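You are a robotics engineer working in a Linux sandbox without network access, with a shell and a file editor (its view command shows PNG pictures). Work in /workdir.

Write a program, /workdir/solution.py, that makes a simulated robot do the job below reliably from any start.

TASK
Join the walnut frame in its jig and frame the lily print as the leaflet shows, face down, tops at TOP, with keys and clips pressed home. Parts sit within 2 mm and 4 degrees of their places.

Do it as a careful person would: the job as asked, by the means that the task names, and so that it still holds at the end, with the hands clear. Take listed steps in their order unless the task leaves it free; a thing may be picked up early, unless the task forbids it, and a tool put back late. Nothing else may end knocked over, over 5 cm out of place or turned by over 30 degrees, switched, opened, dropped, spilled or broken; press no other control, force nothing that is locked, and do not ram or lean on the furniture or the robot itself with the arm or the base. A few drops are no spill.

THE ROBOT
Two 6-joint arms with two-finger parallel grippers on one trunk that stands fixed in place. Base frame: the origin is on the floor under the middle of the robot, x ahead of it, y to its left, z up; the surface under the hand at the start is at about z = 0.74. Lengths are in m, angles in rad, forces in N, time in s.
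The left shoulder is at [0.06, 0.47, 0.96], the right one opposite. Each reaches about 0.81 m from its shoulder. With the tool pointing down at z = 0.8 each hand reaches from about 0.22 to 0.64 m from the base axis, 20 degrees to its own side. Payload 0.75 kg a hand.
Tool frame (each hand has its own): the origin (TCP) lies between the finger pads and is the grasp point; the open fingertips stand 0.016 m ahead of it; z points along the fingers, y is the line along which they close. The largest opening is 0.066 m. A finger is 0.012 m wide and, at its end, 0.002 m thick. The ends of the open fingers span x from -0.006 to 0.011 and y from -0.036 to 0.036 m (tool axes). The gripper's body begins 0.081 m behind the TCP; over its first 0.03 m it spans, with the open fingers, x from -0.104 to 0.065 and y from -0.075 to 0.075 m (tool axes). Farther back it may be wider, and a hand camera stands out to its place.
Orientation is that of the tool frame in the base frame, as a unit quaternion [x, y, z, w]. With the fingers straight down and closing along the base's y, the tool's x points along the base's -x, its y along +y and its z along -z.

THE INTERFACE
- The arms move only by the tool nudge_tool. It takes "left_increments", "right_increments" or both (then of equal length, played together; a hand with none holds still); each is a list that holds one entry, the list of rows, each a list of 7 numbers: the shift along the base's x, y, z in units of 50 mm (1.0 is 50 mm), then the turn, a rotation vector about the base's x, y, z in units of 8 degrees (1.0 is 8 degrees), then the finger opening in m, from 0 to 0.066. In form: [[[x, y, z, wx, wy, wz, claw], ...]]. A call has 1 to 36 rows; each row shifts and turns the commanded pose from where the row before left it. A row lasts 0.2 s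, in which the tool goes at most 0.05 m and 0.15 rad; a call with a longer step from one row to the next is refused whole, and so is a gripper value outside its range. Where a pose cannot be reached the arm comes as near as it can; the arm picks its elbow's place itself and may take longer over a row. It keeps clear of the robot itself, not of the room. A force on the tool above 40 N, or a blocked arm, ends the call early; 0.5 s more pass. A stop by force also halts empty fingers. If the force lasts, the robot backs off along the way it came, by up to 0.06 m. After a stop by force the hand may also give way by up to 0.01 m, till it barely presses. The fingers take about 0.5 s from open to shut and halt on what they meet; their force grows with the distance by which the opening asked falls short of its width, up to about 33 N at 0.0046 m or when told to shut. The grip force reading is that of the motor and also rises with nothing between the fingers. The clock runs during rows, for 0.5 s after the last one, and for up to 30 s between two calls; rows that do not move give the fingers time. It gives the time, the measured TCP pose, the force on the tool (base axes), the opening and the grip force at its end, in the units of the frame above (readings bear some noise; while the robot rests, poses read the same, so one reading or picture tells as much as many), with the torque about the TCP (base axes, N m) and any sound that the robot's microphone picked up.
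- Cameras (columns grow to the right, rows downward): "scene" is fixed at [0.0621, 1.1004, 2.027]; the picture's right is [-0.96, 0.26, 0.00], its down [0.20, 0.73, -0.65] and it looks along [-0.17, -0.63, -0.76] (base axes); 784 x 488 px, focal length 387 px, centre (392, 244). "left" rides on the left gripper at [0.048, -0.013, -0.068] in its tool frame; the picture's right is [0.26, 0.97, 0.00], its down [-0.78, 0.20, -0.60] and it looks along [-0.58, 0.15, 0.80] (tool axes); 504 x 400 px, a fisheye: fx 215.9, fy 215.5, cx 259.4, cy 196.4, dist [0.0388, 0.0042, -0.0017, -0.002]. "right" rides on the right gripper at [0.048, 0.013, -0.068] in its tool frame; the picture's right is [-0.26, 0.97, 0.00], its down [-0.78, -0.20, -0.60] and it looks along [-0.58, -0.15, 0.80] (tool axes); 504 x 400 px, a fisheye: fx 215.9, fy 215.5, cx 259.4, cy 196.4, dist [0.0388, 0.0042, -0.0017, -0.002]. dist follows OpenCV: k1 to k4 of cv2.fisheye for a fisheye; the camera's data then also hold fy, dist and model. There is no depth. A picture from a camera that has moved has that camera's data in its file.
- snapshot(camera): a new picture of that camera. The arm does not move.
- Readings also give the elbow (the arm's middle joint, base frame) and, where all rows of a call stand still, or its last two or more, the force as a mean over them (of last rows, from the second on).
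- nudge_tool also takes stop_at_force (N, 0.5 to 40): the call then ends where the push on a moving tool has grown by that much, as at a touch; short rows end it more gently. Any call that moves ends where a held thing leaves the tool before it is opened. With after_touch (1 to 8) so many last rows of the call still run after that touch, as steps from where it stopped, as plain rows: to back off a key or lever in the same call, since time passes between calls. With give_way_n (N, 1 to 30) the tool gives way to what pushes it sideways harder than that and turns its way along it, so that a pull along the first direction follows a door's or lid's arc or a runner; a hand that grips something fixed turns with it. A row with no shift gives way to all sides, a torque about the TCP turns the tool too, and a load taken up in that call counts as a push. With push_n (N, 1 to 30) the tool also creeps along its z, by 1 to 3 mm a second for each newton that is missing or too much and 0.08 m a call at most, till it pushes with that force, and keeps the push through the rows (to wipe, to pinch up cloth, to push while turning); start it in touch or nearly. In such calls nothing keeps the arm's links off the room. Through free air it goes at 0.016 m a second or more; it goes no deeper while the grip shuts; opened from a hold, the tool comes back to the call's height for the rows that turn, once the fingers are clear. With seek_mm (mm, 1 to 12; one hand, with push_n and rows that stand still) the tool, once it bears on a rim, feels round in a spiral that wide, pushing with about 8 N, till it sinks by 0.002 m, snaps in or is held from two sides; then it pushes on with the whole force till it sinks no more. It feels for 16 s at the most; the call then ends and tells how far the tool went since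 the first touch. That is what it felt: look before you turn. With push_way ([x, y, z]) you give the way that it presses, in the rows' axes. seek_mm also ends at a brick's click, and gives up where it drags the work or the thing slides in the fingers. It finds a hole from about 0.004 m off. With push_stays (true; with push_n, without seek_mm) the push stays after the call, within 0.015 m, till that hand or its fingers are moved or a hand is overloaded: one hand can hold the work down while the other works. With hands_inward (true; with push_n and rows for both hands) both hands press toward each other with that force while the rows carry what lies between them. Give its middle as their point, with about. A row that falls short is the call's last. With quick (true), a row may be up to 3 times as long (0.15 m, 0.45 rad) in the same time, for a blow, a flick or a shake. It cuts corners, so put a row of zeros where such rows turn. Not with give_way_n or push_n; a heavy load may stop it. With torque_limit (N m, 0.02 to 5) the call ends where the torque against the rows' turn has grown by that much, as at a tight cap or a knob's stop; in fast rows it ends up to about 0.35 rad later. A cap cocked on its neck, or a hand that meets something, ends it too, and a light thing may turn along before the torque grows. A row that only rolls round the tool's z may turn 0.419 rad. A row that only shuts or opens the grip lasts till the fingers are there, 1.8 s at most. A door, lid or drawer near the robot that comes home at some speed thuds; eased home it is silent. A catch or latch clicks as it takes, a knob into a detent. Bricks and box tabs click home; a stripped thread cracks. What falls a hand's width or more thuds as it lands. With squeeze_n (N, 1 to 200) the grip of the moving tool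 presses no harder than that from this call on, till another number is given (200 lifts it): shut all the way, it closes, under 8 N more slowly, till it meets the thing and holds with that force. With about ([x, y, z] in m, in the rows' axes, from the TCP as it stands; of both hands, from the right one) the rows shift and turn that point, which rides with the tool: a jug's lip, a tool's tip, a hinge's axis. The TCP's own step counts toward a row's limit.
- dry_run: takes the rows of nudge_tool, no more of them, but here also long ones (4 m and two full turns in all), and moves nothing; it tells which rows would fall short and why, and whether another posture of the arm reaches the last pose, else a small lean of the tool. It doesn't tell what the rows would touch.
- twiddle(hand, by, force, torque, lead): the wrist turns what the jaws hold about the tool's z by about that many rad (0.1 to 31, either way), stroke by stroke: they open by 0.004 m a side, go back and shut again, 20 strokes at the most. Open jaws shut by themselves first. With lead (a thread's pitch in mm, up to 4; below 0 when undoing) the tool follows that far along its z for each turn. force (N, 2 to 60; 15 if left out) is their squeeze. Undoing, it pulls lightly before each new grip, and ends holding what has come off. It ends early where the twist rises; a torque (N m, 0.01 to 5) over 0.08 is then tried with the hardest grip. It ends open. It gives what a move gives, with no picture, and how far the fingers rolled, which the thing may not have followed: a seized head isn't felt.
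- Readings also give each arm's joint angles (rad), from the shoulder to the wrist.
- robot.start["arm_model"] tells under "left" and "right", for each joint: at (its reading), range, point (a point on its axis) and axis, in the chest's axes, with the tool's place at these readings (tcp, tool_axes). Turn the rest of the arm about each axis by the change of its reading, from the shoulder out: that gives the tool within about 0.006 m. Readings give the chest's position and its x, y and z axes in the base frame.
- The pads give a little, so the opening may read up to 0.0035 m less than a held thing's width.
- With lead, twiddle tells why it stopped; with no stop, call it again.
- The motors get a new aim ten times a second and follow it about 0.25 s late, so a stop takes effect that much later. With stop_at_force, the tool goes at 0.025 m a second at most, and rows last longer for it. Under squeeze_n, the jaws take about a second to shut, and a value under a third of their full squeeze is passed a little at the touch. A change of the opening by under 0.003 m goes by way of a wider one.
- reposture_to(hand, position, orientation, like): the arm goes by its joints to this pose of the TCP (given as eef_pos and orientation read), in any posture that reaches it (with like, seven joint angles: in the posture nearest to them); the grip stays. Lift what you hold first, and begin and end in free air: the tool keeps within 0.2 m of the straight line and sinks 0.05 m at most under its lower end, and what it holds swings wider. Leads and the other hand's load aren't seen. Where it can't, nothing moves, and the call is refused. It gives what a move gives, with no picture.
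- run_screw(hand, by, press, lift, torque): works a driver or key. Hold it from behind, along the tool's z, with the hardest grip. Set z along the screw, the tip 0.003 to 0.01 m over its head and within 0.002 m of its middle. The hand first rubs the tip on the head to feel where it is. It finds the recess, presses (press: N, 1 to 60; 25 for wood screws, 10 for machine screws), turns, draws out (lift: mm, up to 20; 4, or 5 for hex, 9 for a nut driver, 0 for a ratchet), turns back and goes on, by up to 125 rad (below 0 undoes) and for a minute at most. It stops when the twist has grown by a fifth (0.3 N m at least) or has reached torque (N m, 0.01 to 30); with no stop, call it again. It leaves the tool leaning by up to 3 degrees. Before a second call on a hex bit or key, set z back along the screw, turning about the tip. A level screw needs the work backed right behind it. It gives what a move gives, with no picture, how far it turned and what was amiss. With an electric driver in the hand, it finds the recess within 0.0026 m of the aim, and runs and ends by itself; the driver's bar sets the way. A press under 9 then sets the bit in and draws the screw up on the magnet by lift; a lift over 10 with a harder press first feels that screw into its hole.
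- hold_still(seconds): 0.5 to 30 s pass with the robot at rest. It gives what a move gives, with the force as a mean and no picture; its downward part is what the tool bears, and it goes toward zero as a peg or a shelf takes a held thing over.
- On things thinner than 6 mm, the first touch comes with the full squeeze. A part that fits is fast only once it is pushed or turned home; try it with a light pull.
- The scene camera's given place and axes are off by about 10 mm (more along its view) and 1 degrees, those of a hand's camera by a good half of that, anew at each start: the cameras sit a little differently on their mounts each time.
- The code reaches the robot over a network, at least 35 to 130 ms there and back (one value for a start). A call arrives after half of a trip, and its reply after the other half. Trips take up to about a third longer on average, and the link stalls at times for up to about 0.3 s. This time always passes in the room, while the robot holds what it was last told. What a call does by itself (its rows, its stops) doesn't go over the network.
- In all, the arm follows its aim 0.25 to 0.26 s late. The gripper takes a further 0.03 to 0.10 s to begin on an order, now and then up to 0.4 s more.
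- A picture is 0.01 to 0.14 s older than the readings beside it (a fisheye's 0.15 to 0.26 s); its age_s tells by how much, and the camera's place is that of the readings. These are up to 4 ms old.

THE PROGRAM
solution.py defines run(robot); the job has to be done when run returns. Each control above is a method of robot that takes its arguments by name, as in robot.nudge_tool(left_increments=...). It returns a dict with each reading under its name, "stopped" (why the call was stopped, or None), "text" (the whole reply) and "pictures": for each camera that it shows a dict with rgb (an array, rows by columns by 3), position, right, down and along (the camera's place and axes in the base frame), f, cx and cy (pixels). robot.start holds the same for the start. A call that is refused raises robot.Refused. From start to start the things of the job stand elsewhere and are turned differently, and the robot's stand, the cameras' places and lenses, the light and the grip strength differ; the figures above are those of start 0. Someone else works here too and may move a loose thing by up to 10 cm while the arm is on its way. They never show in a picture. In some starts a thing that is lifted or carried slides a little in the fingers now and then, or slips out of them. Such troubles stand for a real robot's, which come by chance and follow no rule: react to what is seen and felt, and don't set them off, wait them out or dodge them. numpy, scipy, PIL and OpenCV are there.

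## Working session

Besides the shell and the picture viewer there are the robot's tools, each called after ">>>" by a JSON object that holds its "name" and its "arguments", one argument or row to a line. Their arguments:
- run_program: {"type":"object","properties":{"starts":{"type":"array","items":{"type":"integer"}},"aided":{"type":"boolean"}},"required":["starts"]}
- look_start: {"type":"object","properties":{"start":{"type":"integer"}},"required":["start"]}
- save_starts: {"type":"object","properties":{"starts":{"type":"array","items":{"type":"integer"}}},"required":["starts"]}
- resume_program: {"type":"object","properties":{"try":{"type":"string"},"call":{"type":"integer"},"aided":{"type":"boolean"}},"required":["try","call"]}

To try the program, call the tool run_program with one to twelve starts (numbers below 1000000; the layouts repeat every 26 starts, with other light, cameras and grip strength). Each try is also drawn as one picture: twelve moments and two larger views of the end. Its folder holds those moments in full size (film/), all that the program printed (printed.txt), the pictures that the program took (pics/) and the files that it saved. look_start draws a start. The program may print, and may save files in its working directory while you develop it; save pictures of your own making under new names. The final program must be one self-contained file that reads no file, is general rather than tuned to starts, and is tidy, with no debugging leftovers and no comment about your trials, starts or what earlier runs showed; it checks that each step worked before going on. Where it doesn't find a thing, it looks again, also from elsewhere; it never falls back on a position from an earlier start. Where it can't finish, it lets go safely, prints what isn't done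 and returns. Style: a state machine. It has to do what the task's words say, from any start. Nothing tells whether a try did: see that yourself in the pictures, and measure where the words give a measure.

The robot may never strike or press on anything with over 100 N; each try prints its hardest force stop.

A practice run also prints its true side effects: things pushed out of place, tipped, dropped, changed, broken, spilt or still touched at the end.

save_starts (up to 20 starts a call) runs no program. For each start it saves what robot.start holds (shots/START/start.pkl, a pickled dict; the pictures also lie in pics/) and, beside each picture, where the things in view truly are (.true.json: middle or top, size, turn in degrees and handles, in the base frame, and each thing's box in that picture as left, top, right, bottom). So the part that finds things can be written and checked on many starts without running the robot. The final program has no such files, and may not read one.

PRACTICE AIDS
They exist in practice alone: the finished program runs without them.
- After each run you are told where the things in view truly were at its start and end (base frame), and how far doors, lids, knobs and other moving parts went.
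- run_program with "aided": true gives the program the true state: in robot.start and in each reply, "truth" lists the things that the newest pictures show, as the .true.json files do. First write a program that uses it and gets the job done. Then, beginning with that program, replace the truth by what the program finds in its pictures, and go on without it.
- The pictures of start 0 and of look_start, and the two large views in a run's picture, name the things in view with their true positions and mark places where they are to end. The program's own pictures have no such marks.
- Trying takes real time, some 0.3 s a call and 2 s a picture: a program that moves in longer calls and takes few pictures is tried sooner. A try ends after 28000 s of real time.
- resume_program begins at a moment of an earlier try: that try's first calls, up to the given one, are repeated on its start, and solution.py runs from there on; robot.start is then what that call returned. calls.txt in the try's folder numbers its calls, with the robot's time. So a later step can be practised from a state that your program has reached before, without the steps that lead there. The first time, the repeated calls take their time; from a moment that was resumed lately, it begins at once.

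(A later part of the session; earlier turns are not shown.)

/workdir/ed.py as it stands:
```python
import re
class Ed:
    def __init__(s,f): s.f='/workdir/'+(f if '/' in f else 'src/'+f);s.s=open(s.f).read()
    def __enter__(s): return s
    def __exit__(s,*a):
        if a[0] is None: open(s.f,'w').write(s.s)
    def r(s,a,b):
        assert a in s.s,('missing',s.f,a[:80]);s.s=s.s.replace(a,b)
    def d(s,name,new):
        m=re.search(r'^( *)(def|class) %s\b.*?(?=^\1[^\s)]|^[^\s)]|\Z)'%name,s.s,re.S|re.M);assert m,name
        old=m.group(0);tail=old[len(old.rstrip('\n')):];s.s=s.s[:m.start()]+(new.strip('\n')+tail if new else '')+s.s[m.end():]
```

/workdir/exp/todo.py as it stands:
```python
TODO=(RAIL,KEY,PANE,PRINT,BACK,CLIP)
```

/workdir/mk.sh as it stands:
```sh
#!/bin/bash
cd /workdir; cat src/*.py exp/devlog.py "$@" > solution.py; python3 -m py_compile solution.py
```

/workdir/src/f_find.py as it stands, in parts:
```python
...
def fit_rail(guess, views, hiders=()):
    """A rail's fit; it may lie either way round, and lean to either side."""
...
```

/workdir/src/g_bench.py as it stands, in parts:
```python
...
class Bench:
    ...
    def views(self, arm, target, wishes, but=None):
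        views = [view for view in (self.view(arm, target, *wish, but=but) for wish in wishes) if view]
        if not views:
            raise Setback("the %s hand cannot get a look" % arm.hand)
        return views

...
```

```bash
cd /workdir && cat > /tmp/e.py <<'EOF'
from ed import *
with Ed('g_bench.py') as e:
    e.r("""            fit = fit_rail(part.pose, self.views(arm, part.middle, [(0.2, 20, -20, 20), (0.19, 15, 30, 40)], part))
""","""            views = self.views(arm, part.middle, [(0.2, 20, -20, 20), (0.19, 15, 30, 40)], part)
            fit = fit_rail(part.pose, views)
""")
EOF
PYTHONPATH=. python3 /tmp/e.py && ./mk.sh exp/e12.py exp/todo.py; python3 -m pyflakes solution.py 2>&1 | head; python3 -m pylint --version 2>&1 | head -1; grep -h "FOUND\|SETBACK" runs/027_*/log.txt | cut -c1-150; cat src/f_find.py
```

```text
python3.13: No module named pyflakes
python3.13: No module named pylint
  89 c47 v21 FOUND RAIL [[515, -547, 749], [501, -476, 760], [549, -295, 758], [514, -417, 759]]
 114 c58 v26 FOUND KEY [[344, 277, 760], [408, 141, 759], [328, 349, 750], [328, 228, 750]]
 114 c58 v26 FOUND CLIP [[430, 273, 760], [448, 308, 763], [468, 151, 755], [431, 222, 758]]
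  92 c47 v21 FOUND RAIL [[459, -399, 761], [444, -280, 759], [457, -558, 749], [452, -340, 760]]
 119 c58 v26 FOUND KEY [[337, 267, 750], [309, 206, 748], [323, 153, 748], [396, 397, 748]]
 119 c58 v26 FOUND CLIP [[438, 325, 760], [439, 275, 759], [441, 223, 755], [446, 120, 747]]
  96 c51 v23 FOUND RAIL [[537, -428, 761], [530, -288, 761], [557, -539, 755], [540, -368, 760]]
 122 c62 v28 FOUND KEY [[349, 378, 748], [380, 290, 746], [380, 229, 746], [433, 155, 760]]
 122 c62 v28 FOUND CLIP [[492, 288, 760], [490, 237, 759], [508, 387, 748], [520, 197, 760]]
  90 c47 v21 FOUND RAIL [[491, -431, 761], [468, -375, 761], [512, -278, 761], [559, -528, 757]]
 113 c58 v26 FOUND KEY [[334, 376, 751], [273, 270, 751], [304, 222, 761], [263, 182, 751]]
 113 c58 v26 FOUND CLIP [[375, 226, 761], [396, 390, 747], [401, 166, 760], [416, 283, 761]]
  90 c47 v21 FOUND RAIL [[414, -277, 760], [409, -397, 761], [452, -486, 762], [411, -337, 760]]
 115 c58 v26 FOUND KEY [[337, 226, 760], [336, 327, 761], [269, 266, 750], [291, 105, 747]]
 115 c58 v26 FOUND CLIP [[395, 277, 760], [417, 383, 746], [352, 186, 752], [349, 110, 747]]
  94 c49 v22 FOUND RAIL [[572, -385, 761], [503, -300, 762], [497, -232, 761], [555, -490, 751]]
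 119 c60 v27 FOUND KEY [[362, 430, 750], [314, 355, 749], [314, 256, 749], [358, 202, 759]]
 119 c60 v27 FOUND CLIP [[480, 166, 742], [427, 283, 757], [373, 386, 761], [428, 334, 759]]
  95 c47 v21 FOUND RAIL [[567, -229, 750], [544, -555, 750], [496, -408, 761], [548, -289, 760]]
 120 c58 v26 FOUND KEY [[407, 245, 760], [359, 260, 750], [342, 360, 750], [418, 175, 760]]
 120 c58 v26 FOUND CLIP [[475, 225, 758], [514, 302, 758], [480, 173, 757], [429, 416, 749]]
  87 c47 v21 FOUND RAIL [[510, -252, 755], [477, -419, 761], [485, -360, 761], [477, -581, 755]]
 110 c58 v26 FOUND KEY [[364, 301, 761], [342, 347, 761], [304, 136, 748], [317, 243, 750]]
 110 c58 v26 FOUND CLIP [[442, 358, 762], [454, 264, 764], [455, 186, 761], [408, 131, 754]]


# ---------------------------------------------------------- finding things

def refit(shape, guess, views, freedom, hiders=(), good=0.5, nudges=None, **options):
    """A fit that is begun anew from beside the guess for as long as it is not good."""
    if nudges is None:
        nudges = [(x, y, 0, 0, 0, 0) for x, y in arc(0, 0, 5 * MM, range(0, 360, 60)) + arc(0, 0, 10 * MM, range(15, 360, 45))]
    best = None
    for by in np.vstack([np.zeros(6), nudges]):
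        fit = Fit(shape, nudged(guess, by), views, freedom, (7, 5, 4, 3, 2, 1.5, 1.5), hiders, shape.tint, **options)
        best = fit if best is None or fit.score > best.score + 0.02 else best
        if best.score > good:
            break
    return best


def patches(view, tint, level, least=25):
    """The patches of a tint that cover some mm2 at a height, as (place, mask)."""
    mask = (view.tint(tint) * view.clear > 0.5).astype(np.uint8)
    cores = cv2.morphologyEx(mask, cv2.MORPH_OPEN, np.ones((3, 3), np.uint8))
    count, labels = cv2.connectedComponents(grown(cores, 2).astype(np.uint8))
    found = []
    for label in range(1, count):
        patch = (labels == label) & (mask > 0)
        place = view.on_level(view.lens.grid[patch].mean(axis=0), level)
        area = patch.sum() * (norm(place - view.camera[:3, 3]) / view.lens.focal[0] / MM) ** 2
        if least < area < 2000:
            found.append((place, patch))
    return found


def crossing(eyes, rays, guess):
    """The point nearest to some rays; the guess settles what they leave open."""
    across = [np.eye(3) - np.outer(ray, ray) for ray in rays] + [0.003 * np.eye(3)]
    return np.linalg.solve(sum(across), sum(A @ point for A, point in zip(across, [*eyes, guess])))


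def all_turns(directions=160, rolls=24):
    heights = (np.arange(directions) + 0.5) / directions * 2 - 1
    return Rotation.from_euler("ZYZ", [(2.39996 * n, np.arccos(height), (roll + n * 0.38) * 2 * np.pi / rolls)
                                       for n, height in enumerate(heights) for roll in range(rolls)]).as_matrix()


TURNS = all_turns()


def likeness(shape, turns, view, patch, middle, cell=1.5 * MM, size=32):
    """How well the shape's silhouette, in each of some orientations, matches a patch."""
    sight = tool_axes(middle - view.camera[:3, 3], view.camera[:3, 1])[:, :2]
    centre = view.camera[:3, 3] + view.rays(view.lens.grid[patch].mean(axis=0)) * norm(middle - view.camera[:3, 3])
    steps = (np.arange(size) + 0.5 - size / 2) * cell
    grid = np.stack(np.meshgrid(steps, steps, indexing="ij"), axis=-1).reshape(-1, 2)
    seen = sample(patch.astype(np.float32), view.pixels(centre + grid @ sight.T))
    spots = shape.surface.astype(np.float32) @ (turns.transpose(0, 2, 1) @ sight / cell).astype(np.float32)
    spots -= spots.mean(axis=1, keepdims=True)
    for _ in range(2):
        cells = np.clip(spots + size / 2, 0, size - 1).astype(np.int16)
        drawn = np.zeros((len(turns), size * size), np.float32)
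        np.put_along_axis(drawn, cells[..., 0] * size + cells[..., 1], 1, axis=1)
        area = drawn.sum(axis=1)
        spots -= (drawn @ grid / cell / area[:, None])[:, None].astype(np.float32)
    shared = drawn @ seen
    return shared / (area + seen.sum() - shared)


def find_small_part(shape, views, near, hiders=()):
    """Fits of a key or clip that lies in any orientation near a point, the best first."""
    sights = []
    for view in views:
        off = [(angle(place - view.camera[:3, 3], near - view.camera[:3, 3]), patch)
               for place, patch in patches(view, shape.tint, near[2])]
        degrees, patch = min(off, key=lambda pair: pair[0], default=(90, None))
        if np.radians(degrees) * norm(near - view.camera[:3, 3]) < 0.02:
            sights.append((view, patch))
    if len(sights) < min(2, len(views)):
        return []
    views = [view for view, _ in sights]
    middle = crossing([view.camera[:3, 3] for view in views],
                      [view.rays(view.lens.grid[patch].mean(axis=0)) for view, patch in sights], near)
    merits = np.concatenate([sum(likeness(shape, turns, view, patch, middle) for view, patch in sights)
                             for turns in np.array_split(TURNS, 16)])
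    fits = []
    for _ in range(12):
        R = TURNS[merits.argmax()]
        merits[np.einsum("nij,ij->n", TURNS, R) > 1 + 2 * np.cos(np.radians(30))] = 0
        fit = Fit(shape, pose(middle - R @ shape.surface.mean(axis=0), R), views, spread(4, 4, 15, 15),
                  (4, 4, 3, 2, 2, 1.5, 1.5), hiders, shape.tint)
        fit.likeness = np.mean([likeness(shape, fit.pose[None, :3, :3], view, patch, middle) for view, patch in sights])
        fits.append(fit)
    return sorted(fits, key=lambda fit: -fit.score - fit.likeness)


def fit_rail(guess, views, hiders=()):
    """A rail's fit; it may lie either way round, and lean to either side."""
    starts = [guess @ pose(RAIL.middle, turn(Z, spin) @ turn(X, roll)) @ pose(-RAIL.middle)
              for spin in (0, 180) for roll in (0, -18, 18)]
    fits = [Fit(RAIL, T, views, spread(10, 10, 10, 5), (6, 4, 3, 2), hiders, RAIL.tint, slack=MM) for T in starts]
    fits = [Fit(RAIL, fit.pose, views, spread(10, 10, 10, 5), (3, 2, 1.5, 1.5), hiders, RAIL.tint, slack=MM)
            for fit in sorted(fits, key=lambda fit: -fit.score)[:3]]
    return max(fits, key=lambda fit: fit.score)


def find_rails(views, middle, taken):
    """The rails that lie on the bench around a point, apart from where the taken bodies are."""
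    chart = Chart([*middle[:2], TABLE + 0.024], 0.42, 0.004)
    walnut = np.maximum(chart.lay(views, RAIL.tint), 0) * ~chart.under(taken)

    def pattern(x, y):
        out = np.maximum(np.abs(x) - 0.095, np.abs(y) - 0.017)
        inside, around = out <= 0, np.abs(out - 0.009) < 0.005
        return inside / inside.sum() - 0.6 * around / around.sum()

    fits = [fit_rail(T @ pose(-RAIL.middle), views)
            for merit, T in chart.search(walnut, pattern, 0.115, np.arange(-90, 90, 3), 7, (0.12, 0.028)) if merit > 0.15]
    rails = []
    for fit in sorted(fits, key=lambda fit: -fit.score):
        rail = Body(RAIL, fit.pose)
        if fit.score > 0.45 and all(separation(*rail, *other, MM) > -4 * MM for other in rails):
            rails.append(rail)
    return rails


def find_jig(view, middle):
    """The jig's fit in one view; the camera's colour cast is taken from it."""
    chart = Chart([*middle[:2], TABLE + 0.016], 0.5, 0.007)
    around = chart.points[25:-25, 25:-25].reshape(-1, 3)
    view.set_cast(np.median(sample(view.logs, view.pixels(around[view.sees(around)])), axis=0) + (0.125, 0, 0))
    fits = []
    for _, T in chart.search(chart.lay([view], "wood"), rim_pattern(0.27, 0.27, 0.03, 0.02), 0.23,
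                             np.arange(-45, 45, 5), 3, 0.08):
        T = shifted(T, -0.016 * Z)
        view.set_cast(view.colour(JIG, T))
        fits.append(refit(JIG, align_slab(view, JIG, T), [view], spread(20, 20, 5, 5), good=0.62))
    fit = max(fits, key=lambda fit: fit.score * min(fit.count / 300, 1))
    view.set_cast(view.colour(JIG, fit.pose))
    return fit


def top_side(views, jig):
    """The jig's pose turned so that its -x side is the one with the red word TOP."""
    label = np.array(list(product(np.arange(-130, -112), np.arange(-25, 26), [17.4]))) * MM

    def redness(T):
        points = apply(T, label)
        logs = np.vstack([sample(view.logs, view.pixels(points[view.sees(points, [(JIG, T)])])) for view in views])
        return np.percentile(logs @ (1, -1.7, 0.7), 80)

    return max((jig @ flat(0, 0, 0, degrees) for degrees in (0, 90, 180, 270)), key=redness)


def bench_edge(views, jig):
    """The x at which the bench ends between the jig and the robot."""
    chart = Chart(jig[:3, 3], 0.36, 0.003)
    rows = chart.points[:, 0, 0] < jig[0, 3] - 0.15
    strip = chart.lay(views, "bench")[rows][:, np.abs(chart.points[0, :, 1] - jig[1, 3]) < 0.15]
    return chart.points[np.cumsum(strip.mean(axis=1) - 0.1).argmin(), 0, 0]


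def find_board(shape, views, middle, taken, hiders=()):
    """The fit of a pale board around a point; hiders are given in the board's frame."""
    chart = Chart([*middle[:2], TABLE + 0.011], 0.42, 0.007)
    wood = np.where(chart.under(taken), -0.5, chart.lay(views, "wood"))
    found = chart.search(wood, rim_pattern(*(shape.high - shape.low)[:2], 0.03, 0.02), 0.23, np.arange(-45, 45, 5), 2, 0.03)
    return max((refit(shape, T, views, spread(20, 5, 2, 5), [(other, T @ at) for other, at in hiders])
                for T in (shifted(T, -0.011 * Z) for _, T in found)), key=lambda fit: fit.score)


def find_spots(shape, views, allowed):
    """Rough places of the keys or clips that the views show, the surest first."""
    level = TABLE + 0.02
    sights = [(view, place) for view in views for place, _ in patches(view, shape.tint, level, 50) if allowed(place)]
    eyes = np.array([view.camera[:3, 3] for view, _ in sights]).reshape(-1, 3)
    rays = unit(np.array([place for _, place in sights]).reshape(-1, 3) - eyes)
    unused, spots = np.ones(len(sights), bool), []
    points = np.array([eye + ray * (TABLE + height - eye[2]) / ray[2]
                       for eye, ray in zip(eyes, rays) for height in np.arange(0.005, 0.055, 0.005)])
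    while unused.any():
        misses = np.linalg.norm(np.cross(points[:, None] - eyes, rays), axis=2)
        votes = np.maximum(1 - (misses / 0.012) ** 2, 0) * unused
        best = votes.sum(axis=1).argmax()
        agreeing = votes[best] > 0
        if agreeing.sum() >= 2:
            spots.append(crossing(eyes[agreeing], rays[agreeing], points[best]))
        unused &= ~agreeing
    return spots
```

```bash
cd /workdir && grep -n "views = self.views(arm, part.middle, \[(0.2, 20" solution.py && ls runs | tail -3
```

```text
1538:            views = self.views(arm, part.middle, [(0.2, 20, -20, 20), (0.19, 15, 30, 40)], part)
027_start4
027_start7
027_start9
```

>>> {"name": "run_program", "arguments": {
  "starts": [0,2,3,4,9,20],
  "aided": true
}}

```text
start 0: the program ran to its end; ended at 1087 s after 748 calls; force stops 0; side effects: join jig was pushed out of place; picture: runs/028_start0/film.png
truly, at the start (base frame, m): mitred rail middle [0.516, -0.542, 0.752], turned -23.0 degrees; mitred rail middle [0.549, -0.291, 0.763], turned -174.0 degrees; mitred rail middle [0.515, -0.412, 0.763], turned -13.0 degrees; mitred rail middle [0.501, -0.471, 0.763], turned -13.0 degrees; acrylic pane middle [0.497, 0.249, 0.831], turned -90.0 degrees; lily pond print middle [0.56, 0.249, 0.831], turned -90.0 degrees; hardboard back middle [0.626, 0.249, 0.831], turned -90.0 degrees; dovetail key middle [0.325, 0.35, 0.748], turned 138.0 degrees; retaining clip middle [0.445, 0.31, 0.761], turned 69.0 degrees; dovetail key middle [0.342, 0.278, 0.759], turned -57.0 degrees; retaining clip middle [0.428, 0.274, 0.761], turned -90.0 degrees; dovetail key middle [0.325, 0.229, 0.748], turned -126.0 degrees; retaining clip middle [0.428, 0.224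, 0.761], turned -90.0 degrees; dovetail key middle [0.406, 0.143, 0.759], turned 131.0 degrees; retaining clip middle [0.465, 0.154, 0.758], turned -23.0 degrees; squaring jig middle [0.5, -0.066, 0.755], turned -90.0 degrees
truly, at the end (base frame, m): mitred rail middle [0.324, -0.064, 0.769], turned -93.0 degrees; mitred rail middle [0.505, -0.071, 0.769], turned 87.0 degrees; mitred rail middle [0.41, -0.158, 0.769], turned -3.0 degrees; mitred rail middle [0.418, 0.023, 0.769], turned 177.0 degrees; acrylic pane middle [0.497, 0.249, 0.831], turned -90.0 degrees; lily pond print middle [0.56, 0.249, 0.831], turned -90.0 degrees; hardboard back middle [0.626, 0.249, 0.831], turned -90.0 degrees; dovetail key middle [0.318, -0.155, 0.789], turned 88.0 degrees; retaining clip middle [0.445, 0.31, 0.761], turned 69.0 degrees; dovetail key middle [0.318, -0.155, 0.773], turned -93.0 degrees; retaining clip middle [0.428, 0.274, 0.761], turned -90.0 degrees; retaining clip middle [0.428, 0.224, 0.761], turned -90.0 degrees; dovetail key middle [0.327, 0.028, 0.774], turned -2.0 degrees; retaining clip middle [0.465, 0.154, 0.758], turned -23.0 degrees; moulding board middle [0.521, -0.383, 0.745], turned -103.0 degrees; sheet board middle [0.495, 0.249, 0.756], turned -90.0 degrees
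Gave up: a part does not find its hole. Not done: key x 4, pane x 1, print x 1, back x 1, clip x 4.

start 2: the program ran to its end; ended at 432 s after 292 calls; force stops 0; side effects: join jig was pushed out of place; picture: runs/028_start2/film.png
truly, at the start (base frame, m): mitred rail middle [0.526, -0.293, 0.763], turned 162.0 degrees; mitred rail middle [0.536, -0.372, 0.763], turned -3.0 degrees; mitred rail middle [0.533, -0.432, 0.763], turned -3.0 degrees; mitred rail middle [0.553, -0.543, 0.758], turned -172.0 degrees; acrylic pane middle [0.554, 0.256, 0.831], turned -92.0 degrees; lily pond print middle [0.617, 0.254, 0.831], turned -92.0 degrees; hardboard back middle [0.684, 0.252, 0.831], turned -92.0 degrees; dovetail key middle [0.344, 0.373, 0.748], turned 148.0 degrees; retaining clip middle [0.504, 0.38, 0.747], turned -141.0 degrees; dovetail key middle [0.375, 0.285, 0.746], turned -83.0 degrees; retaining clip middle [0.487, 0.283, 0.761], turned -92.0 degrees; dovetail key middle [0.375, 0.224, 0.746], turned 81.0 degrees; retaining clip middle [0.485, 0.233, 0.761], turned -92.0 degrees; dovetail key middle [0.428, 0.15, 0.759], turned 99.0 degrees; retaining clip middle [0.514, 0.194, 0.761], turned 42.0 degrees; sheet board middle [0.553, 0.256, 0.756], turned -92.0 degrees
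truly, at the end (base frame, m): mitred rail middle [0.444, 0.022, 0.769], turned 178.0 degrees; mitred rail middle [0.532, -0.071, 0.769], turned 88.0 degrees; mitred rail middle [0.35, -0.067, 0.769], turned -92.0 degrees; mitred rail middle [0.553, -0.543, 0.758], turned -172.0 degrees; acrylic pane middle [0.554, 0.256, 0.831], turned -92.0 degrees; lily pond print middle [0.617, 0.254, 0.831], turned -92.0 degrees; hardboard back middle [0.684, 0.252, 0.831], turned -92.0 degrees; dovetail key middle [0.344, 0.373, 0.748], turned 148.0 degrees; retaining clip middle [0.504, 0.38, 0.747], turned -141.0 degrees; dovetail key middle [0.375, 0.285, 0.746], turned -83.0 degrees; retaining clip middle [0.487, 0.283, 0.761], turned -92.0 degrees; dovetail key middle [0.375, 0.224, 0.746], turned 81.0 degrees; retaining clip middle [0.485, 0.233, 0.761], turned -92.0 degrees; dovetail key middle [0.428, 0.15, 0.759], turned 99.0 degrees; retaining clip middle [0.514, 0.194, 0.761], turned 42.0 degrees; moulding board middle [0.535, -0.402, 0.745], turned -93.0 degrees
Gave up: the right arm finds no way. Not done: rail x 1, key x 4, pane x 1, print x 1, back x 1, clip x 4.

start 3: the program ran to its end; ended at 953 s after 620 calls; force stops 0; side effects: none; picture: runs/028_start3/film.png
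truly, at the start (base frame, m): mitred rail middle [0.413, -0.275, 0.763], turned -2.0 degrees; mitred rail middle [0.411, -0.334, 0.763], turned -2.0 degrees; mitred rail middle [0.408, -0.394, 0.763], turned -2.0 degrees; mitred rail middle [0.452, -0.484, 0.763], turned 167.0 degrees; acrylic pane middle [0.459, 0.254, 0.831], turned -89.0 degrees; lily pond print middle [0.523, 0.255, 0.831], turned -89.0 degrees; hardboard back middle [0.589, 0.256, 0.831], turned -89.0 degrees; dovetail key middle [0.332, 0.327, 0.759], turned -44.0 degrees; retaining clip middle [0.419, 0.383, 0.745], turned 67.0 degrees; dovetail key middle [0.265, 0.267, 0.748], turned 143.0 degrees; retaining clip middle [0.391, 0.278, 0.761], turned -89.0 degrees; dovetail key middle [0.333, 0.227, 0.759], turned -44.0 degrees; retaining clip middle [0.345, 0.19, 0.758], turned 69.0 degrees; dovetail key middle [0.286, 0.108, 0.748], turned -139.0 degrees; retaining clip middle [0.347, 0.11, 0.747], turned -126.0 degrees; squaring jig middle [0.45, -0.066, 0.755], turned -90.0 degrees
truly, at the end (base frame, m): mitred rail middle [0.324, -0.069, 0.769], turned -92.0 degrees; mitred rail middle [0.412, -0.162, 0.769], turned -2.0 degrees; mitred rail middle [0.418, 0.019, 0.769], turned 178.0 degrees; mitred rail middle [0.506, -0.074, 0.769], turned 88.0 degrees; acrylic pane middle [0.459, 0.254, 0.831], turned -89.0 degrees; lily pond print middle [0.523, 0.255, 0.831], turned -89.0 degrees; hardboard back middle [0.589, 0.256, 0.831], turned -89.0 degrees; dovetail key middle [0.321, -0.16, 0.774], turned -93.0 degrees; retaining clip middle [0.419, 0.383, 0.745], turned 67.0 degrees; retaining clip middle [0.391, 0.278, 0.761], turned -89.0 degrees; dovetail key middle [0.329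, 0.004, 0.787], turned 44.0 degrees; moulding board middle [0.41, -0.364, 0.745], turned -92.0 degrees; sheet board middle [0.458, 0.254, 0.756], turned -89.0 degrees
Gave up: there is no way to take hold of a part. Not done: key x 4, pane x 1, print x 1, back x 1, clip x 4.

start 4: the program ran to its end; ended at 1482 s after 975 calls; force stops 0; side effects: join jig was pushed out of place; picture: runs/028_start4/film.png
truly, at the start (base frame, m): mitred rail middle [0.495, -0.241, 0.763], turned 0.0 degrees; mitred rail middle [0.501, -0.309, 0.763], turned -178.0 degrees; mitred rail middle [0.553, -0.499, 0.752], turned 13.0 degrees; mitred rail middle [0.57, -0.394, 0.763], turned 162.0 degrees; acrylic pane middle [0.497, 0.299, 0.831], turned -90.0 degrees; lily pond print middle [0.56, 0.299, 0.831], turned -90.0 degrees; hardboard back middle [0.626, 0.299, 0.831], turned -90.0 degrees; dovetail key middle [0.362, 0.42, 0.748], turned 24.0 degrees; retaining clip middle [0.37, 0.38, 0.758], turned 57.0 degrees; dovetail key middle [0.314, 0.345, 0.748], turned -143.0 degrees; retaining clip middle [0.428, 0.324, 0.761], turned -90.0 degrees; dovetail key middle [0.315, 0.247, 0.748], turned 153.0 degrees; retaining clip middle [0.428, 0.274, 0.761], turned -90.0 degrees; dovetail key middle [0.358, 0.193, 0.759], turned -115.0 degrees; retaining clip middle [0.481, 0.158, 0.745], turned 137.0 degrees; squaring jig middle [0.5, -0.016, 0.755], turned -90.0 degrees
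truly, at the end (base frame, m): mitred rail middle [0.416, -0.105, 0.769], turned -1.0 degrees; mitred rail middle [0.421, 0.075, 0.769], turned 179.0 degrees; mitred rail middle [0.509, -0.016, 0.769], turned 89.0 degrees; mitred rail middle [0.328, -0.013, 0.769], turned -91.0 degrees; acrylic pane middle [0.497, 0.299, 0.831], turned -90.0 degrees; lily pond print middle [0.56, 0.299, 0.831], turned -90.0 degrees; hardboard back middle [0.626, 0.299, 0.831], turned -90.0 degrees; dovetail key middle [0.329, 0.078, 0.773], turned 179.0 degrees; dovetail key middle [0.329, 0.077, 0.789], turned 178.0 degrees; dovetail key middle [0.315, 0.247, 0.748], turned 153.0 degrees; retaining clip middle [0.428, 0.274, 0.761], turned -90.0 degrees; dovetail key middle [0.358, 0.193, 0.759], turned -115.0 degrees; retaining clip middle [0.481, 0.158, 0.745], turned 137.0 degrees; moulding board middle [0.495, -0.331, 0.745], turned -90.0 degrees; sheet board middle [0.495, 0.299, 0.756], turned -90.0 degrees
Gave up: a part does not find its hole. Not done: key x 4, pane x 1, print x 1, back x 1, clip x 4.

start 9: the program ran to its end; ended at 389 s after 256 calls; force stops 0; side effects: join jig was pushed out of place; picture: runs/028_start9/film.png
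truly, at the start (base frame, m): mitred rail middle [0.514, -0.247, 0.757], turned 175.0 degrees; mitred rail middle [0.489, -0.355, 0.763], turned -8.0 degrees; mitred rail middle [0.48, -0.414, 0.763], turned -8.0 degrees; mitred rail middle [0.48, -0.576, 0.757], turned -142.0 degrees; acrylic pane middle [0.497, 0.249, 0.831], turned -90.0 degrees; lily pond print middle [0.56, 0.249, 0.831], turned -90.0 degrees; hardboard back middle [0.626, 0.249, 0.831], turned -90.0 degrees; dovetail key middle [0.345, 0.351, 0.759], turned 109.0 degrees; dovetail key middle [0.367, 0.305, 0.759], turned 111.0 degrees; retaining clip middle [0.455, 0.268, 0.761], turned 57.0 degrees; dovetail key middle [0.319, 0.247, 0.748], turned 139.0 degrees; retaining clip middle [0.456, 0.19, 0.761], turned 125.0 degrees; dovetail key middle [0.306, 0.141, 0.748], turned -159.0 degrees; retaining clip middle [0.41, 0.134, 0.753], turned 166.0 degrees; squaring jig middle [0.5, -0.066, 0.755], turned -90.0 degrees; sheet board middle [0.495, 0.249, 0.756], turned -90.0 degrees
truly, at the end (base frame, m): mitred rail middle [0.338, -0.063, 0.769], turned -91.0 degrees; mitred rail middle [0.519, -0.068, 0.769], turned 89.0 degrees; mitred rail middle [0.43, 0.026, 0.769], turned 179.0 degrees; mitred rail middle [0.48, -0.576, 0.757], turned -142.0 degrees; acrylic pane middle [0.497, 0.249, 0.831], turned -90.0 degrees; lily pond print middle [0.56, 0.249, 0.831], turned -90.0 degrees; hardboard back middle [0.626, 0.249, 0.831], turned -90.0 degrees; dovetail key middle [0.345, 0.351, 0.759], turned 109.0 degrees; retaining clip middle [0.443, 0.366, 0.753], turned 51.0 degrees; dovetail key middle [0.367, 0.305, 0.759], turned 111.0 degrees; retaining clip middle [0.455, 0.268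, 0.761], turned 57.0 degrees; dovetail key middle [0.319, 0.247, 0.748], turned 139.0 degrees; retaining clip middle [0.456, 0.19, 0.761], turned 125.0 degrees; dovetail key middle [0.306, 0.141, 0.748], turned -159.0 degrees; retaining clip middle [0.41, 0.134, 0.753], turned 166.0 degrees; moulding board middle [0.485, -0.384, 0.745], turned -98.0 degrees
Gave up: the right arm finds no way. Not done: rail x 1, key x 4, pane x 1, print x 1, back x 1, clip x 4.

start 20: the program ran to its end; ended at 381 s after 245 calls; force stops 0; side effects: none; picture: runs/028_start20/film.png
truly, at the start (base frame, m): mitred rail middle [0.511, -0.281, 0.763], turned -169.0 degrees; mitred rail middle [0.467, -0.377, 0.763], turned 22.0 degrees; mitred rail middle [0.489, -0.433, 0.763], turned 22.0 degrees; mitred rail middle [0.557, -0.532, 0.758], turned 32.0 degrees; acrylic pane middle [0.447, 0.249, 0.831], turned -90.0 degrees; lily pond print middle [0.51, 0.249, 0.831], turned -90.0 degrees; hardboard back middle [0.576, 0.249, 0.831], turned -90.0 degrees; dovetail key middle [0.338, 0.375, 0.748], turned 4.0 degrees; retaining clip middle [0.4, 0.388, 0.747], turned -180.0 degrees; dovetail key middle [0.275, 0.269, 0.748], turned 97.0 degrees; retaining clip middle [0.418, 0.279, 0.758], turned 160.0 degrees; dovetail key middle [0.307, 0.221, 0.759], turned 156.0 degrees; retaining clip middle [0.378, 0.224, 0.761], turned -90.0 degrees; dovetail key middle [0.265, 0.181, 0.748], turned 128.0 degrees; retaining clip middle [0.401, 0.165, 0.761], turned 78.0 degrees; squaring jig middle [0.45, -0.066, 0.755], turned -90.0 degrees
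truly, at the end (base frame, m): mitred rail middle [0.512, -0.282, 0.763], turned -168.0 degrees; mitred rail middle [0.331, -0.072, 0.769], turned -91.0 degrees; mitred rail middle [0.423, 0.019, 0.769], turned 179.0 degrees; mitred rail middle [0.557, -0.532, 0.758], turned 32.0 degrees; acrylic pane middle [0.447, 0.249, 0.831], turned -90.0 degrees; lily pond print middle [0.51, 0.249, 0.831], turned -90.0 degrees; hardboard back middle [0.576, 0.249, 0.831], turned -90.0 degrees; dovetail key middle [0.338, 0.375, 0.748], turned 4.0 degrees; retaining clip middle [0.4, 0.388, 0.747], turned -180.0 degrees; dovetail key middle [0.275, 0.269, 0.748], turned 97.0 degrees; retaining clip middle [0.418, 0.279, 0.758], turned 160.0 degrees; dovetail key middle [0.307, 0.221, 0.759], turned 156.0 degrees; retaining clip middle [0.378, 0.224, 0.761], turned -90.0 degrees; dovetail key middle [0.265, 0.181, 0.748], turned 128.0 degrees; retaining clip middle [0.401, 0.165, 0.761], turned 78.0 degrees; moulding board middle [0.478, -0.405, 0.745], turned -68.0 degrees
Gave up: there is no way to take hold of a part. Not done: rail x 2, key x 4, pane x 1, print x 1, back x 1, clip x 4.
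```

```bash
cd /workdir && for d in runs/028_*; do echo == $d; grep -h "SETBACK\|CRASH\|END\|TEXT" $d/log.txt | cut -c1-170 | head -30; done
```

```text
== runs/028_start0
 328 c206 v56 SETBACK a part has been moved ['pick', 'fetch', 'pick']
 334 c212 v58 SETBACK a part is not where it was ['study', 'fetch', 'pick']
 475 c306 v75 SETBACK a part does not find its hole ['plug', 'place', 'run']
 523 c351 v77 SETBACK a part does not find its hole ['plug', 'place', 'run']
 570 c378 v82 SETBACK a part has slid too far in the fingers ['hover', 'plug', 'place']
 576 c383 v83 SETBACK a part has slid too far in the fingers ['hover', 'plug', 'place']
 652 c430 v92 SETBACK a part is not in its hole ['press_home', 'secure', 'w']
 667 c438 v95 SETBACK there is no way to take hold of a part ['plan', '_p', 'fetch']
 707 c458 v100 SETBACK a part has slid too far in the fingers ['hover', 'plug', 'place']
 804 c525 v107 SETBACK a part does not find its hole ['plug', 'place', 'run']
 852 c570 v109 SETBACK a part does not find its hole ['plug', 'place', 'run']
 912 c610 v115 TEXT None heard: snap
 941 c637 v116 SETBACK a part does not find its hole ['plug', 'place', 'run']
 987 c680 v118 SETBACK a part does not find its hole ['plug', 'place', 'run']
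1077 c741 v125 SETBACK a part does not find its hole ['plug', 'place', 'run']
1087 c748 v125 END 4
== runs/028_start2
 206 c122 v38 SETBACK the right arm finds no way ['go', 'pick', 'fetch']
 316 c186 v54 SETBACK the right arm finds no way ['go', 'pick', 'fetch']
 324 c193 v56 SETBACK the right arm finds no way ['go', 'pick', 'fetch']
 331 c200 v58 SETBACK the right arm finds no way ['go', 'pick', 'fetch']
 338 c207 v60 SETBACK the right arm finds no way ['go', 'pick', 'fetch']
 346 c214 v62 SETBACK the right arm finds no way ['go', 'pick', 'fetch']
 353 c221 v64 SETBACK the right arm finds no way ['go', 'pick', 'fetch']
 361 c228 v66 SETBACK the right arm finds no way ['go', 'pick', 'fetch']
 368 c235 v68 SETBACK the right arm finds no way ['go', 'pick', 'fetch']
 376 c242 v70 SETBACK the right arm finds no way ['go', 'pick', 'fetch']
 384 c249 v72 SETBACK the right arm finds no way ['go', 'pick', 'fetch']
 391 c256 v74 SETBACK the right arm finds no way ['go', 'pick', 'fetch']
 399 c263 v76 SETBACK the right arm finds no way ['go', 'pick', 'fetch']
 406 c270 v78 SETBACK the right arm finds no way ['go', 'pick', 'fetch']
 414 c277 v80 SETBACK the right arm finds no way ['go', 'pick', 'fetch']
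 422 c284 v82 SETBACK the right arm finds no way ['go', 'pick', 'fetch']
 429 c291 v84 SETBACK the right arm finds no way ['go', 'pick', 'fetch']
 432 c292 v84 END 3
== runs/028_start20
 205 c116 v39 TEXT stopped in row 8 (right hand): the held thing left the tool; the commanded pose is now the measured one stopped in row 8 (right hand): the held thing l
 205 c116 v39 SETBACK the right arm was stopped on its way ['play', '_pl', 'follow']
 268 c154 v48 SETBACK there is no way to take hold of a part ['plan', '_p', 'fetch']
 275 c160 v50 SETBACK there is no way to take hold of a part ['plan', '_p', 'fetch']
 282 c166 v52 SETBACK there is no way to take hold of a part ['plan', '_p', 'fetch']
 290 c172 v54 SETBACK there is no way to take hold of a part ['plan', '_p', 'fetch']
 297 c178 v56 SETBACK there is no way to take hold of a part ['plan', '_p', 'fetch']
 305 c184 v58 SETBACK there is no way to take hold of a part ['plan', '_p', 'fetch']
 312 c190 v60 SETBACK there is no way to take hold of a part ['plan', '_p', 'fetch']
 319 c196 v62 SETBACK there is no way to take hold of a part ['plan', '_p', 'fetch']
 326 c202 v64 SETBACK there is no way to take hold of a part ['plan', '_p', 'fetch']
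 334 c208 v66 SETBACK there is no way to take hold of a part ['plan', '_p', 'fetch']
 341 c214 v68 SETBACK there is no way to take hold of a part ['plan', '_p', 'fetch']
 348 c220 v70 SETBACK there is no way to take hold of a part ['plan', '_p', 'fetch']
 356 c226 v72 SETBACK there is no way to take hold of a part ['plan', '_p', 'fetch']
 363 c232 v74 SETBACK there is no way to take hold of a part ['plan', '_p', 'fetch']
 370 c238 v76 SETBACK there is no way to take hold of a part ['plan', '_p', 'fetch']
 378 c244 v78 SETBACK there is no way to take hold of a part ['plan', '_p', 'fetch']
 381 c245 v78 END 2
== runs/028_start3
 348 c210 v60 SETBACK a part is not where it was ['study', 'fetch', 'pick']
 421 c254 v68 SETBACK a part is not in its hole ['press_home', 'secure', 'w']
 434 c262 v71 SETBACK a part is not where it was ['study', 'fetch', 'pick']
 514 c317 v77 TEXT None heard: snap
 517 c319 v77 SETBACK a part does not find its hole ['plug', 'place', 'run']
 564 c363 v79 SETBACK a part does not find its hole ['plug', 'place', 'run']
 611 c388 v84 SETBACK a part has slid too far in the fingers ['hover', 'plug', 'place']
 617 c393 v85 SETBACK a part has slid too far in the fingers ['hover', 'plug', 'place']
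 645 c409 v88 SETBACK a part is not where it was ['study', 'fetch', 'pick']
 658 c417 v91 SETBACK a part is not where it was ['study', 'fetch', 'pick']
 768 c494 v102 SETBACK a part does not find its hole ['plug', 'place', 'run']
 821 c546 v104 SETBACK a part does not find its hole ['plug', 'place', 'run']
 902 c595 v113 SETBACK a part is not in its hole ['press_home', 'secure', 'w']
 919 c603 v116 SETBACK there is no way to take hold of a part ['plan', '_p', 'fetch']
 933 c611 v119 SETBACK a part is not where it was ['study', 'fetch', 'pick']
 948 c619 v122 SETBACK there is no way to take hold of a part ['plan', '_p', 'fetch']
 953 c620 v122 END 4
== runs/028_start4
 394 c234 v61 SETBACK a part has been moved ['pick', 'fetch', 'pick']
 488 c292 v73 SETBACK a part is not where it was ['study', 'fetch', 'pick']
 650 c397 v93 SETBACK a part is not in its hole ['press_home', 'secure', 'w']
 738 c460 v102 SETBACK a part does not find its hole ['plug', 'place', 'run']
 775 c485 v106 SETBACK a part is not in its hole ['press_home', 'secure', 'w']
 788 c493 v109 SETBACK a part is not where it was ['study', 'fetch', 'pick']
 867 c548 v115 TEXT None heard: snap
 870 c551 v115 SETBACK a part does not find its hole ['plug', 'place', 'run']
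 984 c623 v125 SETBACK a part does not find its hole ['plug', 'place', 'run']
1032 c665 v127 SETBACK a part does not find its hole ['plug', 'place', 'run']
1144 c736 v137 SETBACK a part does not find its hole ['plug', 'place', 'run']
1192 c778 v139 SETBACK a part does not find its hole ['plug', 'place', 'run']
1307 c851 v149 SETBACK a part does not find its hole ['plug', 'place', 'run']
1353 c892 v151 SETBACK a part does not find its hole ['plug', 'place', 'run']
1471 c968 v161 SETBACK a part does not find its hole ['plug', 'place', 'run']
1482 c975 v161 END 4
== runs/028_start9
 309 c180 v51 SETBACK the right arm finds no way ['go', 'pick', 'fetch']
 314 c185 v52 SETBACK the right arm finds no way ['go', 'pick', 'fetch']
 319 c190 v53 SETBACK the right arm finds no way ['go', 'pick', 'fetch']
 324 c195 v54 SETBACK the right arm finds no way ['go', 'pick', 'fetch']
 329 c200 v55 SETBACK the right arm finds no way ['go', 'pick', 'fetch']
 334 c205 v56 SETBACK the right arm finds no way ['go', 'pick', 'fetch']
 339 c210 v57 SETBACK the right arm finds no way ['go', 'pick', 'fetch']
 344 c215 v58 SETBACK the right arm finds no way ['go', 'pick', 'fetch']
 349 c220 v59 SETBACK the right arm finds no way ['go', 'pick', 'fetch']
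 354 c225 v60 SETBACK the right arm finds no way ['go', 'pick', 'fetch']
 360 c230 v61 SETBACK the right arm finds no way ['go', 'pick', 'fetch']
 365 c235 v62 SETBACK the right arm finds no way ['go', 'pick', 'fetch']
 370 c240 v63 SETBACK the right arm finds no way ['go', 'pick', 'fetch']
 375 c245 v64 SETBACK the right arm finds no way ['go', 'pick', 'fetch']
 380 c250 v65 SETBACK the right arm finds no way ['go', 'pick', 'fetch']
 385 c255 v66 SETBACK the right arm finds no way ['go', 'pick', 'fetch']
 389 c256 v66 END 3
```

```bash
cd /workdir && for d in runs/028_*; do echo $d $(stat -c %y $d/start.pkl | cut -c12-19) $(stat -c %y $d/ck_0.pkl | cut -c12-19) $(stat -c %y $d/ck_2.pkl | cut -c12-19) $(stat -c %y $d/log.txt| cut -c12-19) $(stat -c %y $d/film.png| cut -c12-19); done; awk '$1>=300 && $1<=720' runs/028_start0/log.txt | cut -c1-190
```

```text
runs/028_start0 18:26:18 18:30:19 18:36:51 19:08:46 00:00:00
runs/028_start2 18:26:18 18:30:14 18:35:44 18:41:54 00:00:00
runs/028_start20 18:27:06 18:30:42 18:35:53 18:39:35 00:00:00
runs/028_start3 18:26:18 18:30:19 18:35:19 19:03:25 00:00:00
runs/028_start4 18:26:18 18:30:18 18:41:14 19:23:52 00:00:00
runs/028_start9 18:27:06 18:30:41 18:35:51 18:40:24 00:00:00
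 300 c188 v51   f77 track_load RAIL 0.7 275 [-0.1 0.1 0.1|0.1 0.3 0.0]
 300 c188 v51   f78 track_jig JIG 0.9 123 [-0.2 0.1 0.0|0.0 0.0 -0.0]
 309 c194 v52   f79 track_load RAIL 0.59 275 [-0.1 -0.0 0.0|0.2 0.5 -0.1]
 309 c194 v52   misfit [-0.6 -0.5 1.6|0.5 -0.2 -0.2]
 318 c198 v53   f80 track_jig JIG 0.7 160 [1.5 0.5 -0.0|-0.0 0.0 -0.1]
 318 c198 v53   f81 check_rail RAIL 0.83 356 [-0.2 -0.4 0.0|0.0 -0.0 0.2]
 318 c199 v53 CHECKPOINT 3 199
 324 c203 v55   f82 study RAIL 0.79 742 [0.4 -0.9 0.4|-0.2 -0.0 -0.1]
 324 c203 v55 PLAN RAIL (514.7 -417.1 747.8 y-12.8 t1.4) right cost 0.25 w 34/50 lean 1>0 seat 3 0.1s
 328 c206 v56   f83 pick RAIL 0.09 287 [-2.4 6.0 -0.3|-0.1 0.1 -0.8]
 328 c206 v56 SETBACK a part has been moved ['pick', 'fetch', 'pick']
 334 c212 v58   f84 study RAIL 0.14 698 [-5.4 -0.9 6.4|-5.0 -1.0 -178.3]
 334 c212 v58 SETBACK a part is not where it was ['study', 'fetch', 'pick']
 347 c222 v62 FOUND RAIL [[537, -353, 759]]
 355 c226 v64   f94 study RAIL 0.76 688 [-0.5 -0.8 1.2|-0.6 0.1 -0.0]
 355 c226 v64 PLAN RAIL (536.7 -353.9 748.0 y-30.3 t1.1) right cost 0.25 w 34/50 lean 1>0 seat 3 0.1s
 362 c229 v65   f95 pick RAIL 0.72 298 [0.1 0.7 0.4|0.0 0.0 0.3]
 366 c232 v65   grip 33.6
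 372 c236 v66   f96 track_load RAIL 0.73 273 [0.3 0.2 1.4|-0.0 0.1 -0.3]
 372 c236 v66   f97 track_jig JIG 0.84 69 [-1.6 1.4 0.1|0.0 0.0 -0.0]
 375 c238 v67   f98 track_load RAIL 0.66 273 [0.1 -0.1 0.0|-0.3 -0.1 -0.0]
 375 c238 v67   f99 track_jig JIG 0.88 66 [-0.0 -0.0 0.0|0.0 0.0 -0.0]
 383 c244 v68   f100 track_load RAIL 0.64 273 [0.1 -0.1 0.1|-0.3 -0.1 -0.1]
 383 c244 v68   misfit [0.5 -0.8 1.3|-0.4 -0.0 -0.2]
 392 c248 v69   f101 track_jig FRAME 0.71 701 [0.3 -1.5 -0.1|-0.0 0.0 0.0]
 392 c248 v69   f102 check_rail RAIL 0.74 308 [0.5 -0.0 0.0|-0.0 -0.0 -0.1]
 393 c249 v69 CHECKPOINT 4 249
 410 c256 v72   f103 small KEY 0.73 338 [0.5 -0.5 -1.0|-1.3 1.7 177.0]
 410 c256 v72     (409.0 141.5 757.2 y177.0 t1.4) [(0.73, 0.86, 0), (0.72, 0.86, 0), (0.72, 0.86, 0), (0.72, 0.86, 0)]
 410 c256 v72 PLAN KEY (409.0 141.5 757.2 y177.0 t1.4) left cost 0.38 w 18/34 lean 5>6 seat 4 0.3s
 419 c259 v73   f104 pick KEY 0.76 105 [-1.2 1.1 0.2|0.5 0.1 -0.8]
 426 c264 v73   grip 16.9
 435 c268 v74   f105 track_load KEY 0.92 0 [0.5 -0.3 -0.1|-0.5 -0.5 -0.0]
 435 c268 v74   f106 track_jig FRAME 0.5 240 [1.3 2.6 -0.2|0.0 0.0 -0.2]
 435 c268 v74   f107 track_socket None 0.54 64 [-0.1 -0.5 0.0|0.0 0.0 0.0]
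 454 c286 v74   feel False 14 [-0.4 0.5 4.1|-0.1 -0.1 -0.0]
 457 c289 v75   f108 track_load KEY 0.92 0 [0.1 -0.0 -0.2|0.1 0.1 -0.0]
 457 c289 v75   f109 track_jig FRAME 0.58 239 [-0.5 -0.8 -0.2|0.0 0.0 -0.0]
 457 c289 v75   f110 track_socket None 0.53 64 [-0.0 -0.1 0.0|0.0 0.0 0.0]
 473 c305 v75   feel False 14 [-0.8 -1.2 5.5|-0.1 -0.1 -0.2]
 475 c306 v75 SETBACK a part does not find its hole ['plug', 'place', 'run']
 480 c311 v76   f111 track_load KEY 0.92 0 [0.1 -0.0 -0.2|0.1 0.1 0.0]
 480 c311 v76   f112 track_jig FRAME 0.51 244 [-0.3 0.3 -0.2|0.0 0.0 0.0]
 480 c311 v76   f113 track_socket None 0.52 64 [0.2 0.2 0.0|0.0 0.0 0.0]
 489 c318 v76   settle 6 [-0.2  0.   0.3]
 502 c332 v76   feel False 14 [-0.0 0.1 2.8|-0.2 -0.2 0.2]
 505 c335 v77   f114 track_load KEY 0.92 0 [0.1 -0.0 -0.2|0.1 0.1 0.0]
 505 c335 v77   f115 track_jig FRAME 0.63 241 [0.1 -0.1 -0.2|0.0 0.0 -0.0]
 505 c335 v77   f116 track_socket None 0.83 64 [-0.2 0.3 -0.0|0.0 0.0 0.0]
 521 c350 v77   feel False 14 [0.3 -0.2 3.0|-0.4 -0.2 -0.0]
 523 c351 v77 SETBACK a part does not find its hole ['plug', 'place', 'run']
 551 c368 v80   f117 small KEY 0.7 335 [1.6 0.0 -2.9|-1.6 -0.2 167.8]
 551 c368 v80     (345.0 277.3 757.1 y167.8 t1.1) [(0.7, 0.84, 0), (0.7, 0.84, 0), (0.7, 0.84, 0), (0.69, 0.84, 0)]
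 551 c368 v80 PLAN KEY (345.0 277.3 757.1 y167.8 t1.1) left cost 0.49 w 18/34 lean 6>6 seat 4 0.2s
 557 c371 v81   f118 pick KEY 0.81 105 [-1.3 1.1 0.2|0.2 0.4 -0.4]
 562 c374 v81   grip 17.1
 570 c378 v82   f119 track_load KEY 0.84 0 [-0.1 0.5 -0.0|0.4 0.3 -0.1]
 570 c378 v82   f120 track_jig FRAME 0.61 244 [1.1 0.7 -0.1|0.0 0.0 0.1]
 570 c378 v82   f121 track_socket None 0.68 64 [0.6 -0.3 -0.0|0.0 0.0 -0.0]
 570 c378 v82 SETBACK a part has slid too far in the fingers ['hover', 'plug', 'place']
 576 c383 v83   f122 track_load KEY 0.81 0 [0.1 0.0 -0.1|0.2 0.1 -0.1]
 576 c383 v83   f123 track_jig FRAME 0.51 242 [-0.9 -0.4 -0.2|0.0 0.0 -0.3]
 576 c383 v83   f124 track_socket None 0.74 64 [-0.0 -0.1 -0.0|0.0 0.0 0.0]
 576 c383 v83 SETBACK a part has slid too far in the fingers ['hover', 'plug', 'place']
 583 c389 v84   f125 track_load KEY 0.91 0 [0.1 -0.0 -0.2|0.1 0.1 -0.0]
 583 c389 v84   f126 track_jig FRAME 0.43 283 [-2.9 -1.4 -0.1|-0.0 0.0 -0.0]
 606 c399 v87   f127 small KEY 0.82 337 [-1.0 1.8 -1.4|0.1 0.0 -137.8]
 606 c399 v87     (413.8 -31.9 770.5 y-137.8 t0.1) [(0.82, 0.83, 0), (0.82, 0.83, 0), (0.73, 0.84, 0), (0.55, 0.85, 174)]
 606 c399 v87 PLAN KEY (413.8 -31.9 770.5 y-137.8 t0.1) right cost 0.89 w 18/34 lean 6>6 seat 7 0.3s
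 612 c402 v88   f128 pick KEY 0.74 88 [-0.7 -1.1 0.1|-0.2 0.2 -0.6]
 617 c405 v88   grip 16.9
 624 c409 v89   f129 track_load KEY 0.92 0 [0.7 0.5 0.0|-1.0 1.2 -0.0]
 624 c409 v89   f130 track_jig FRAME 0.73 261 [1.5 0.3 0.0|-0.0 0.0 0.4]
 624 c409 v89   f131 track_socket None 0.74 64 [0.2 -0.1 0.0|-0.0 -0.0 0.1]
 636 c420 v89   feel True 9 [-0.5 -0.1 1.7|0.3 -0.2 -0.0]
 652 c430 v92   f132 small KEY 0.41 328 [-0.0 1.3 5.7|-139.5 58.1 0.7]
 652 c430 v92     (319.2 -155.0 777.7 y-42.6 t151.1) [(0.41, 0.63, 0), (0.4, 0.63, 2), (0.32, 0.64, 36), (0.31, 0.63, 170)]
 652 c430 v92   f133 track_jig FRAME 0.64 1725 [-0.2 -0.1 -0.0|-0.0 0.0 0.0]
 652 c430 v92 SETBACK a part is not in its hole ['press_home', 'secure', 'w']
 667 c438 v95   f134 small KEY 0.45 299 [2.3 1.3 -4.8|22.4 -6.9 -48.3]
 667 c438 v95     (321.5 -153.6 772.9 y-48.4 t22.7) [(0.45, 0.67, 0), (0.41, 0.67, 171), (0.4, 0.66, 171), (0.43, 0.62, 5)]
 667 c438 v95 SETBACK there is no way to take hold of a part ['plan', '_p', 'fetch']
 690 c447 v98   f135 small KEY 0.71 330 [1.2 1.2 -3.2|2.3 0.6 -176.5]
 690 c447 v98     (328.4 349.8 747.0 y-176.5 t1.5) [(0.71, 0.88, 0), (0.71, 0.88, 0), (0.7, 0.88, 0), (0.7, 0.88, 0)]
 690 c447 v98 PLAN KEY (328.4 349.8 747.0 y-176.5 t1.5) left cost 1.83 w 12/22 lean 5>6 seat 4 0.2s
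 694 c450 v99   f136 pick KEY 0.74 95 [-1.0 0.2 0.2|-0.0 0.1 0.2]
 700 c454 v99   grip 10.2
 707 c458 v100   f137 track_load KEY 0.7 0 [-0.3 0.0 0.0|0.6 -0.7 -0.1]
 707 c458 v100   f138 track_jig FRAME 0.48 111 [1.1 -0.0 0.0|0.0 0.0 -0.1]
 707 c458 v100   f139 track_socket None 0.59 64 [-0.4 0.7 -0.0|-0.0 -0.0 0.0]
 707 c458 v100 SETBACK a part has slid too far in the fingers ['hover', 'plug', 'place']
```

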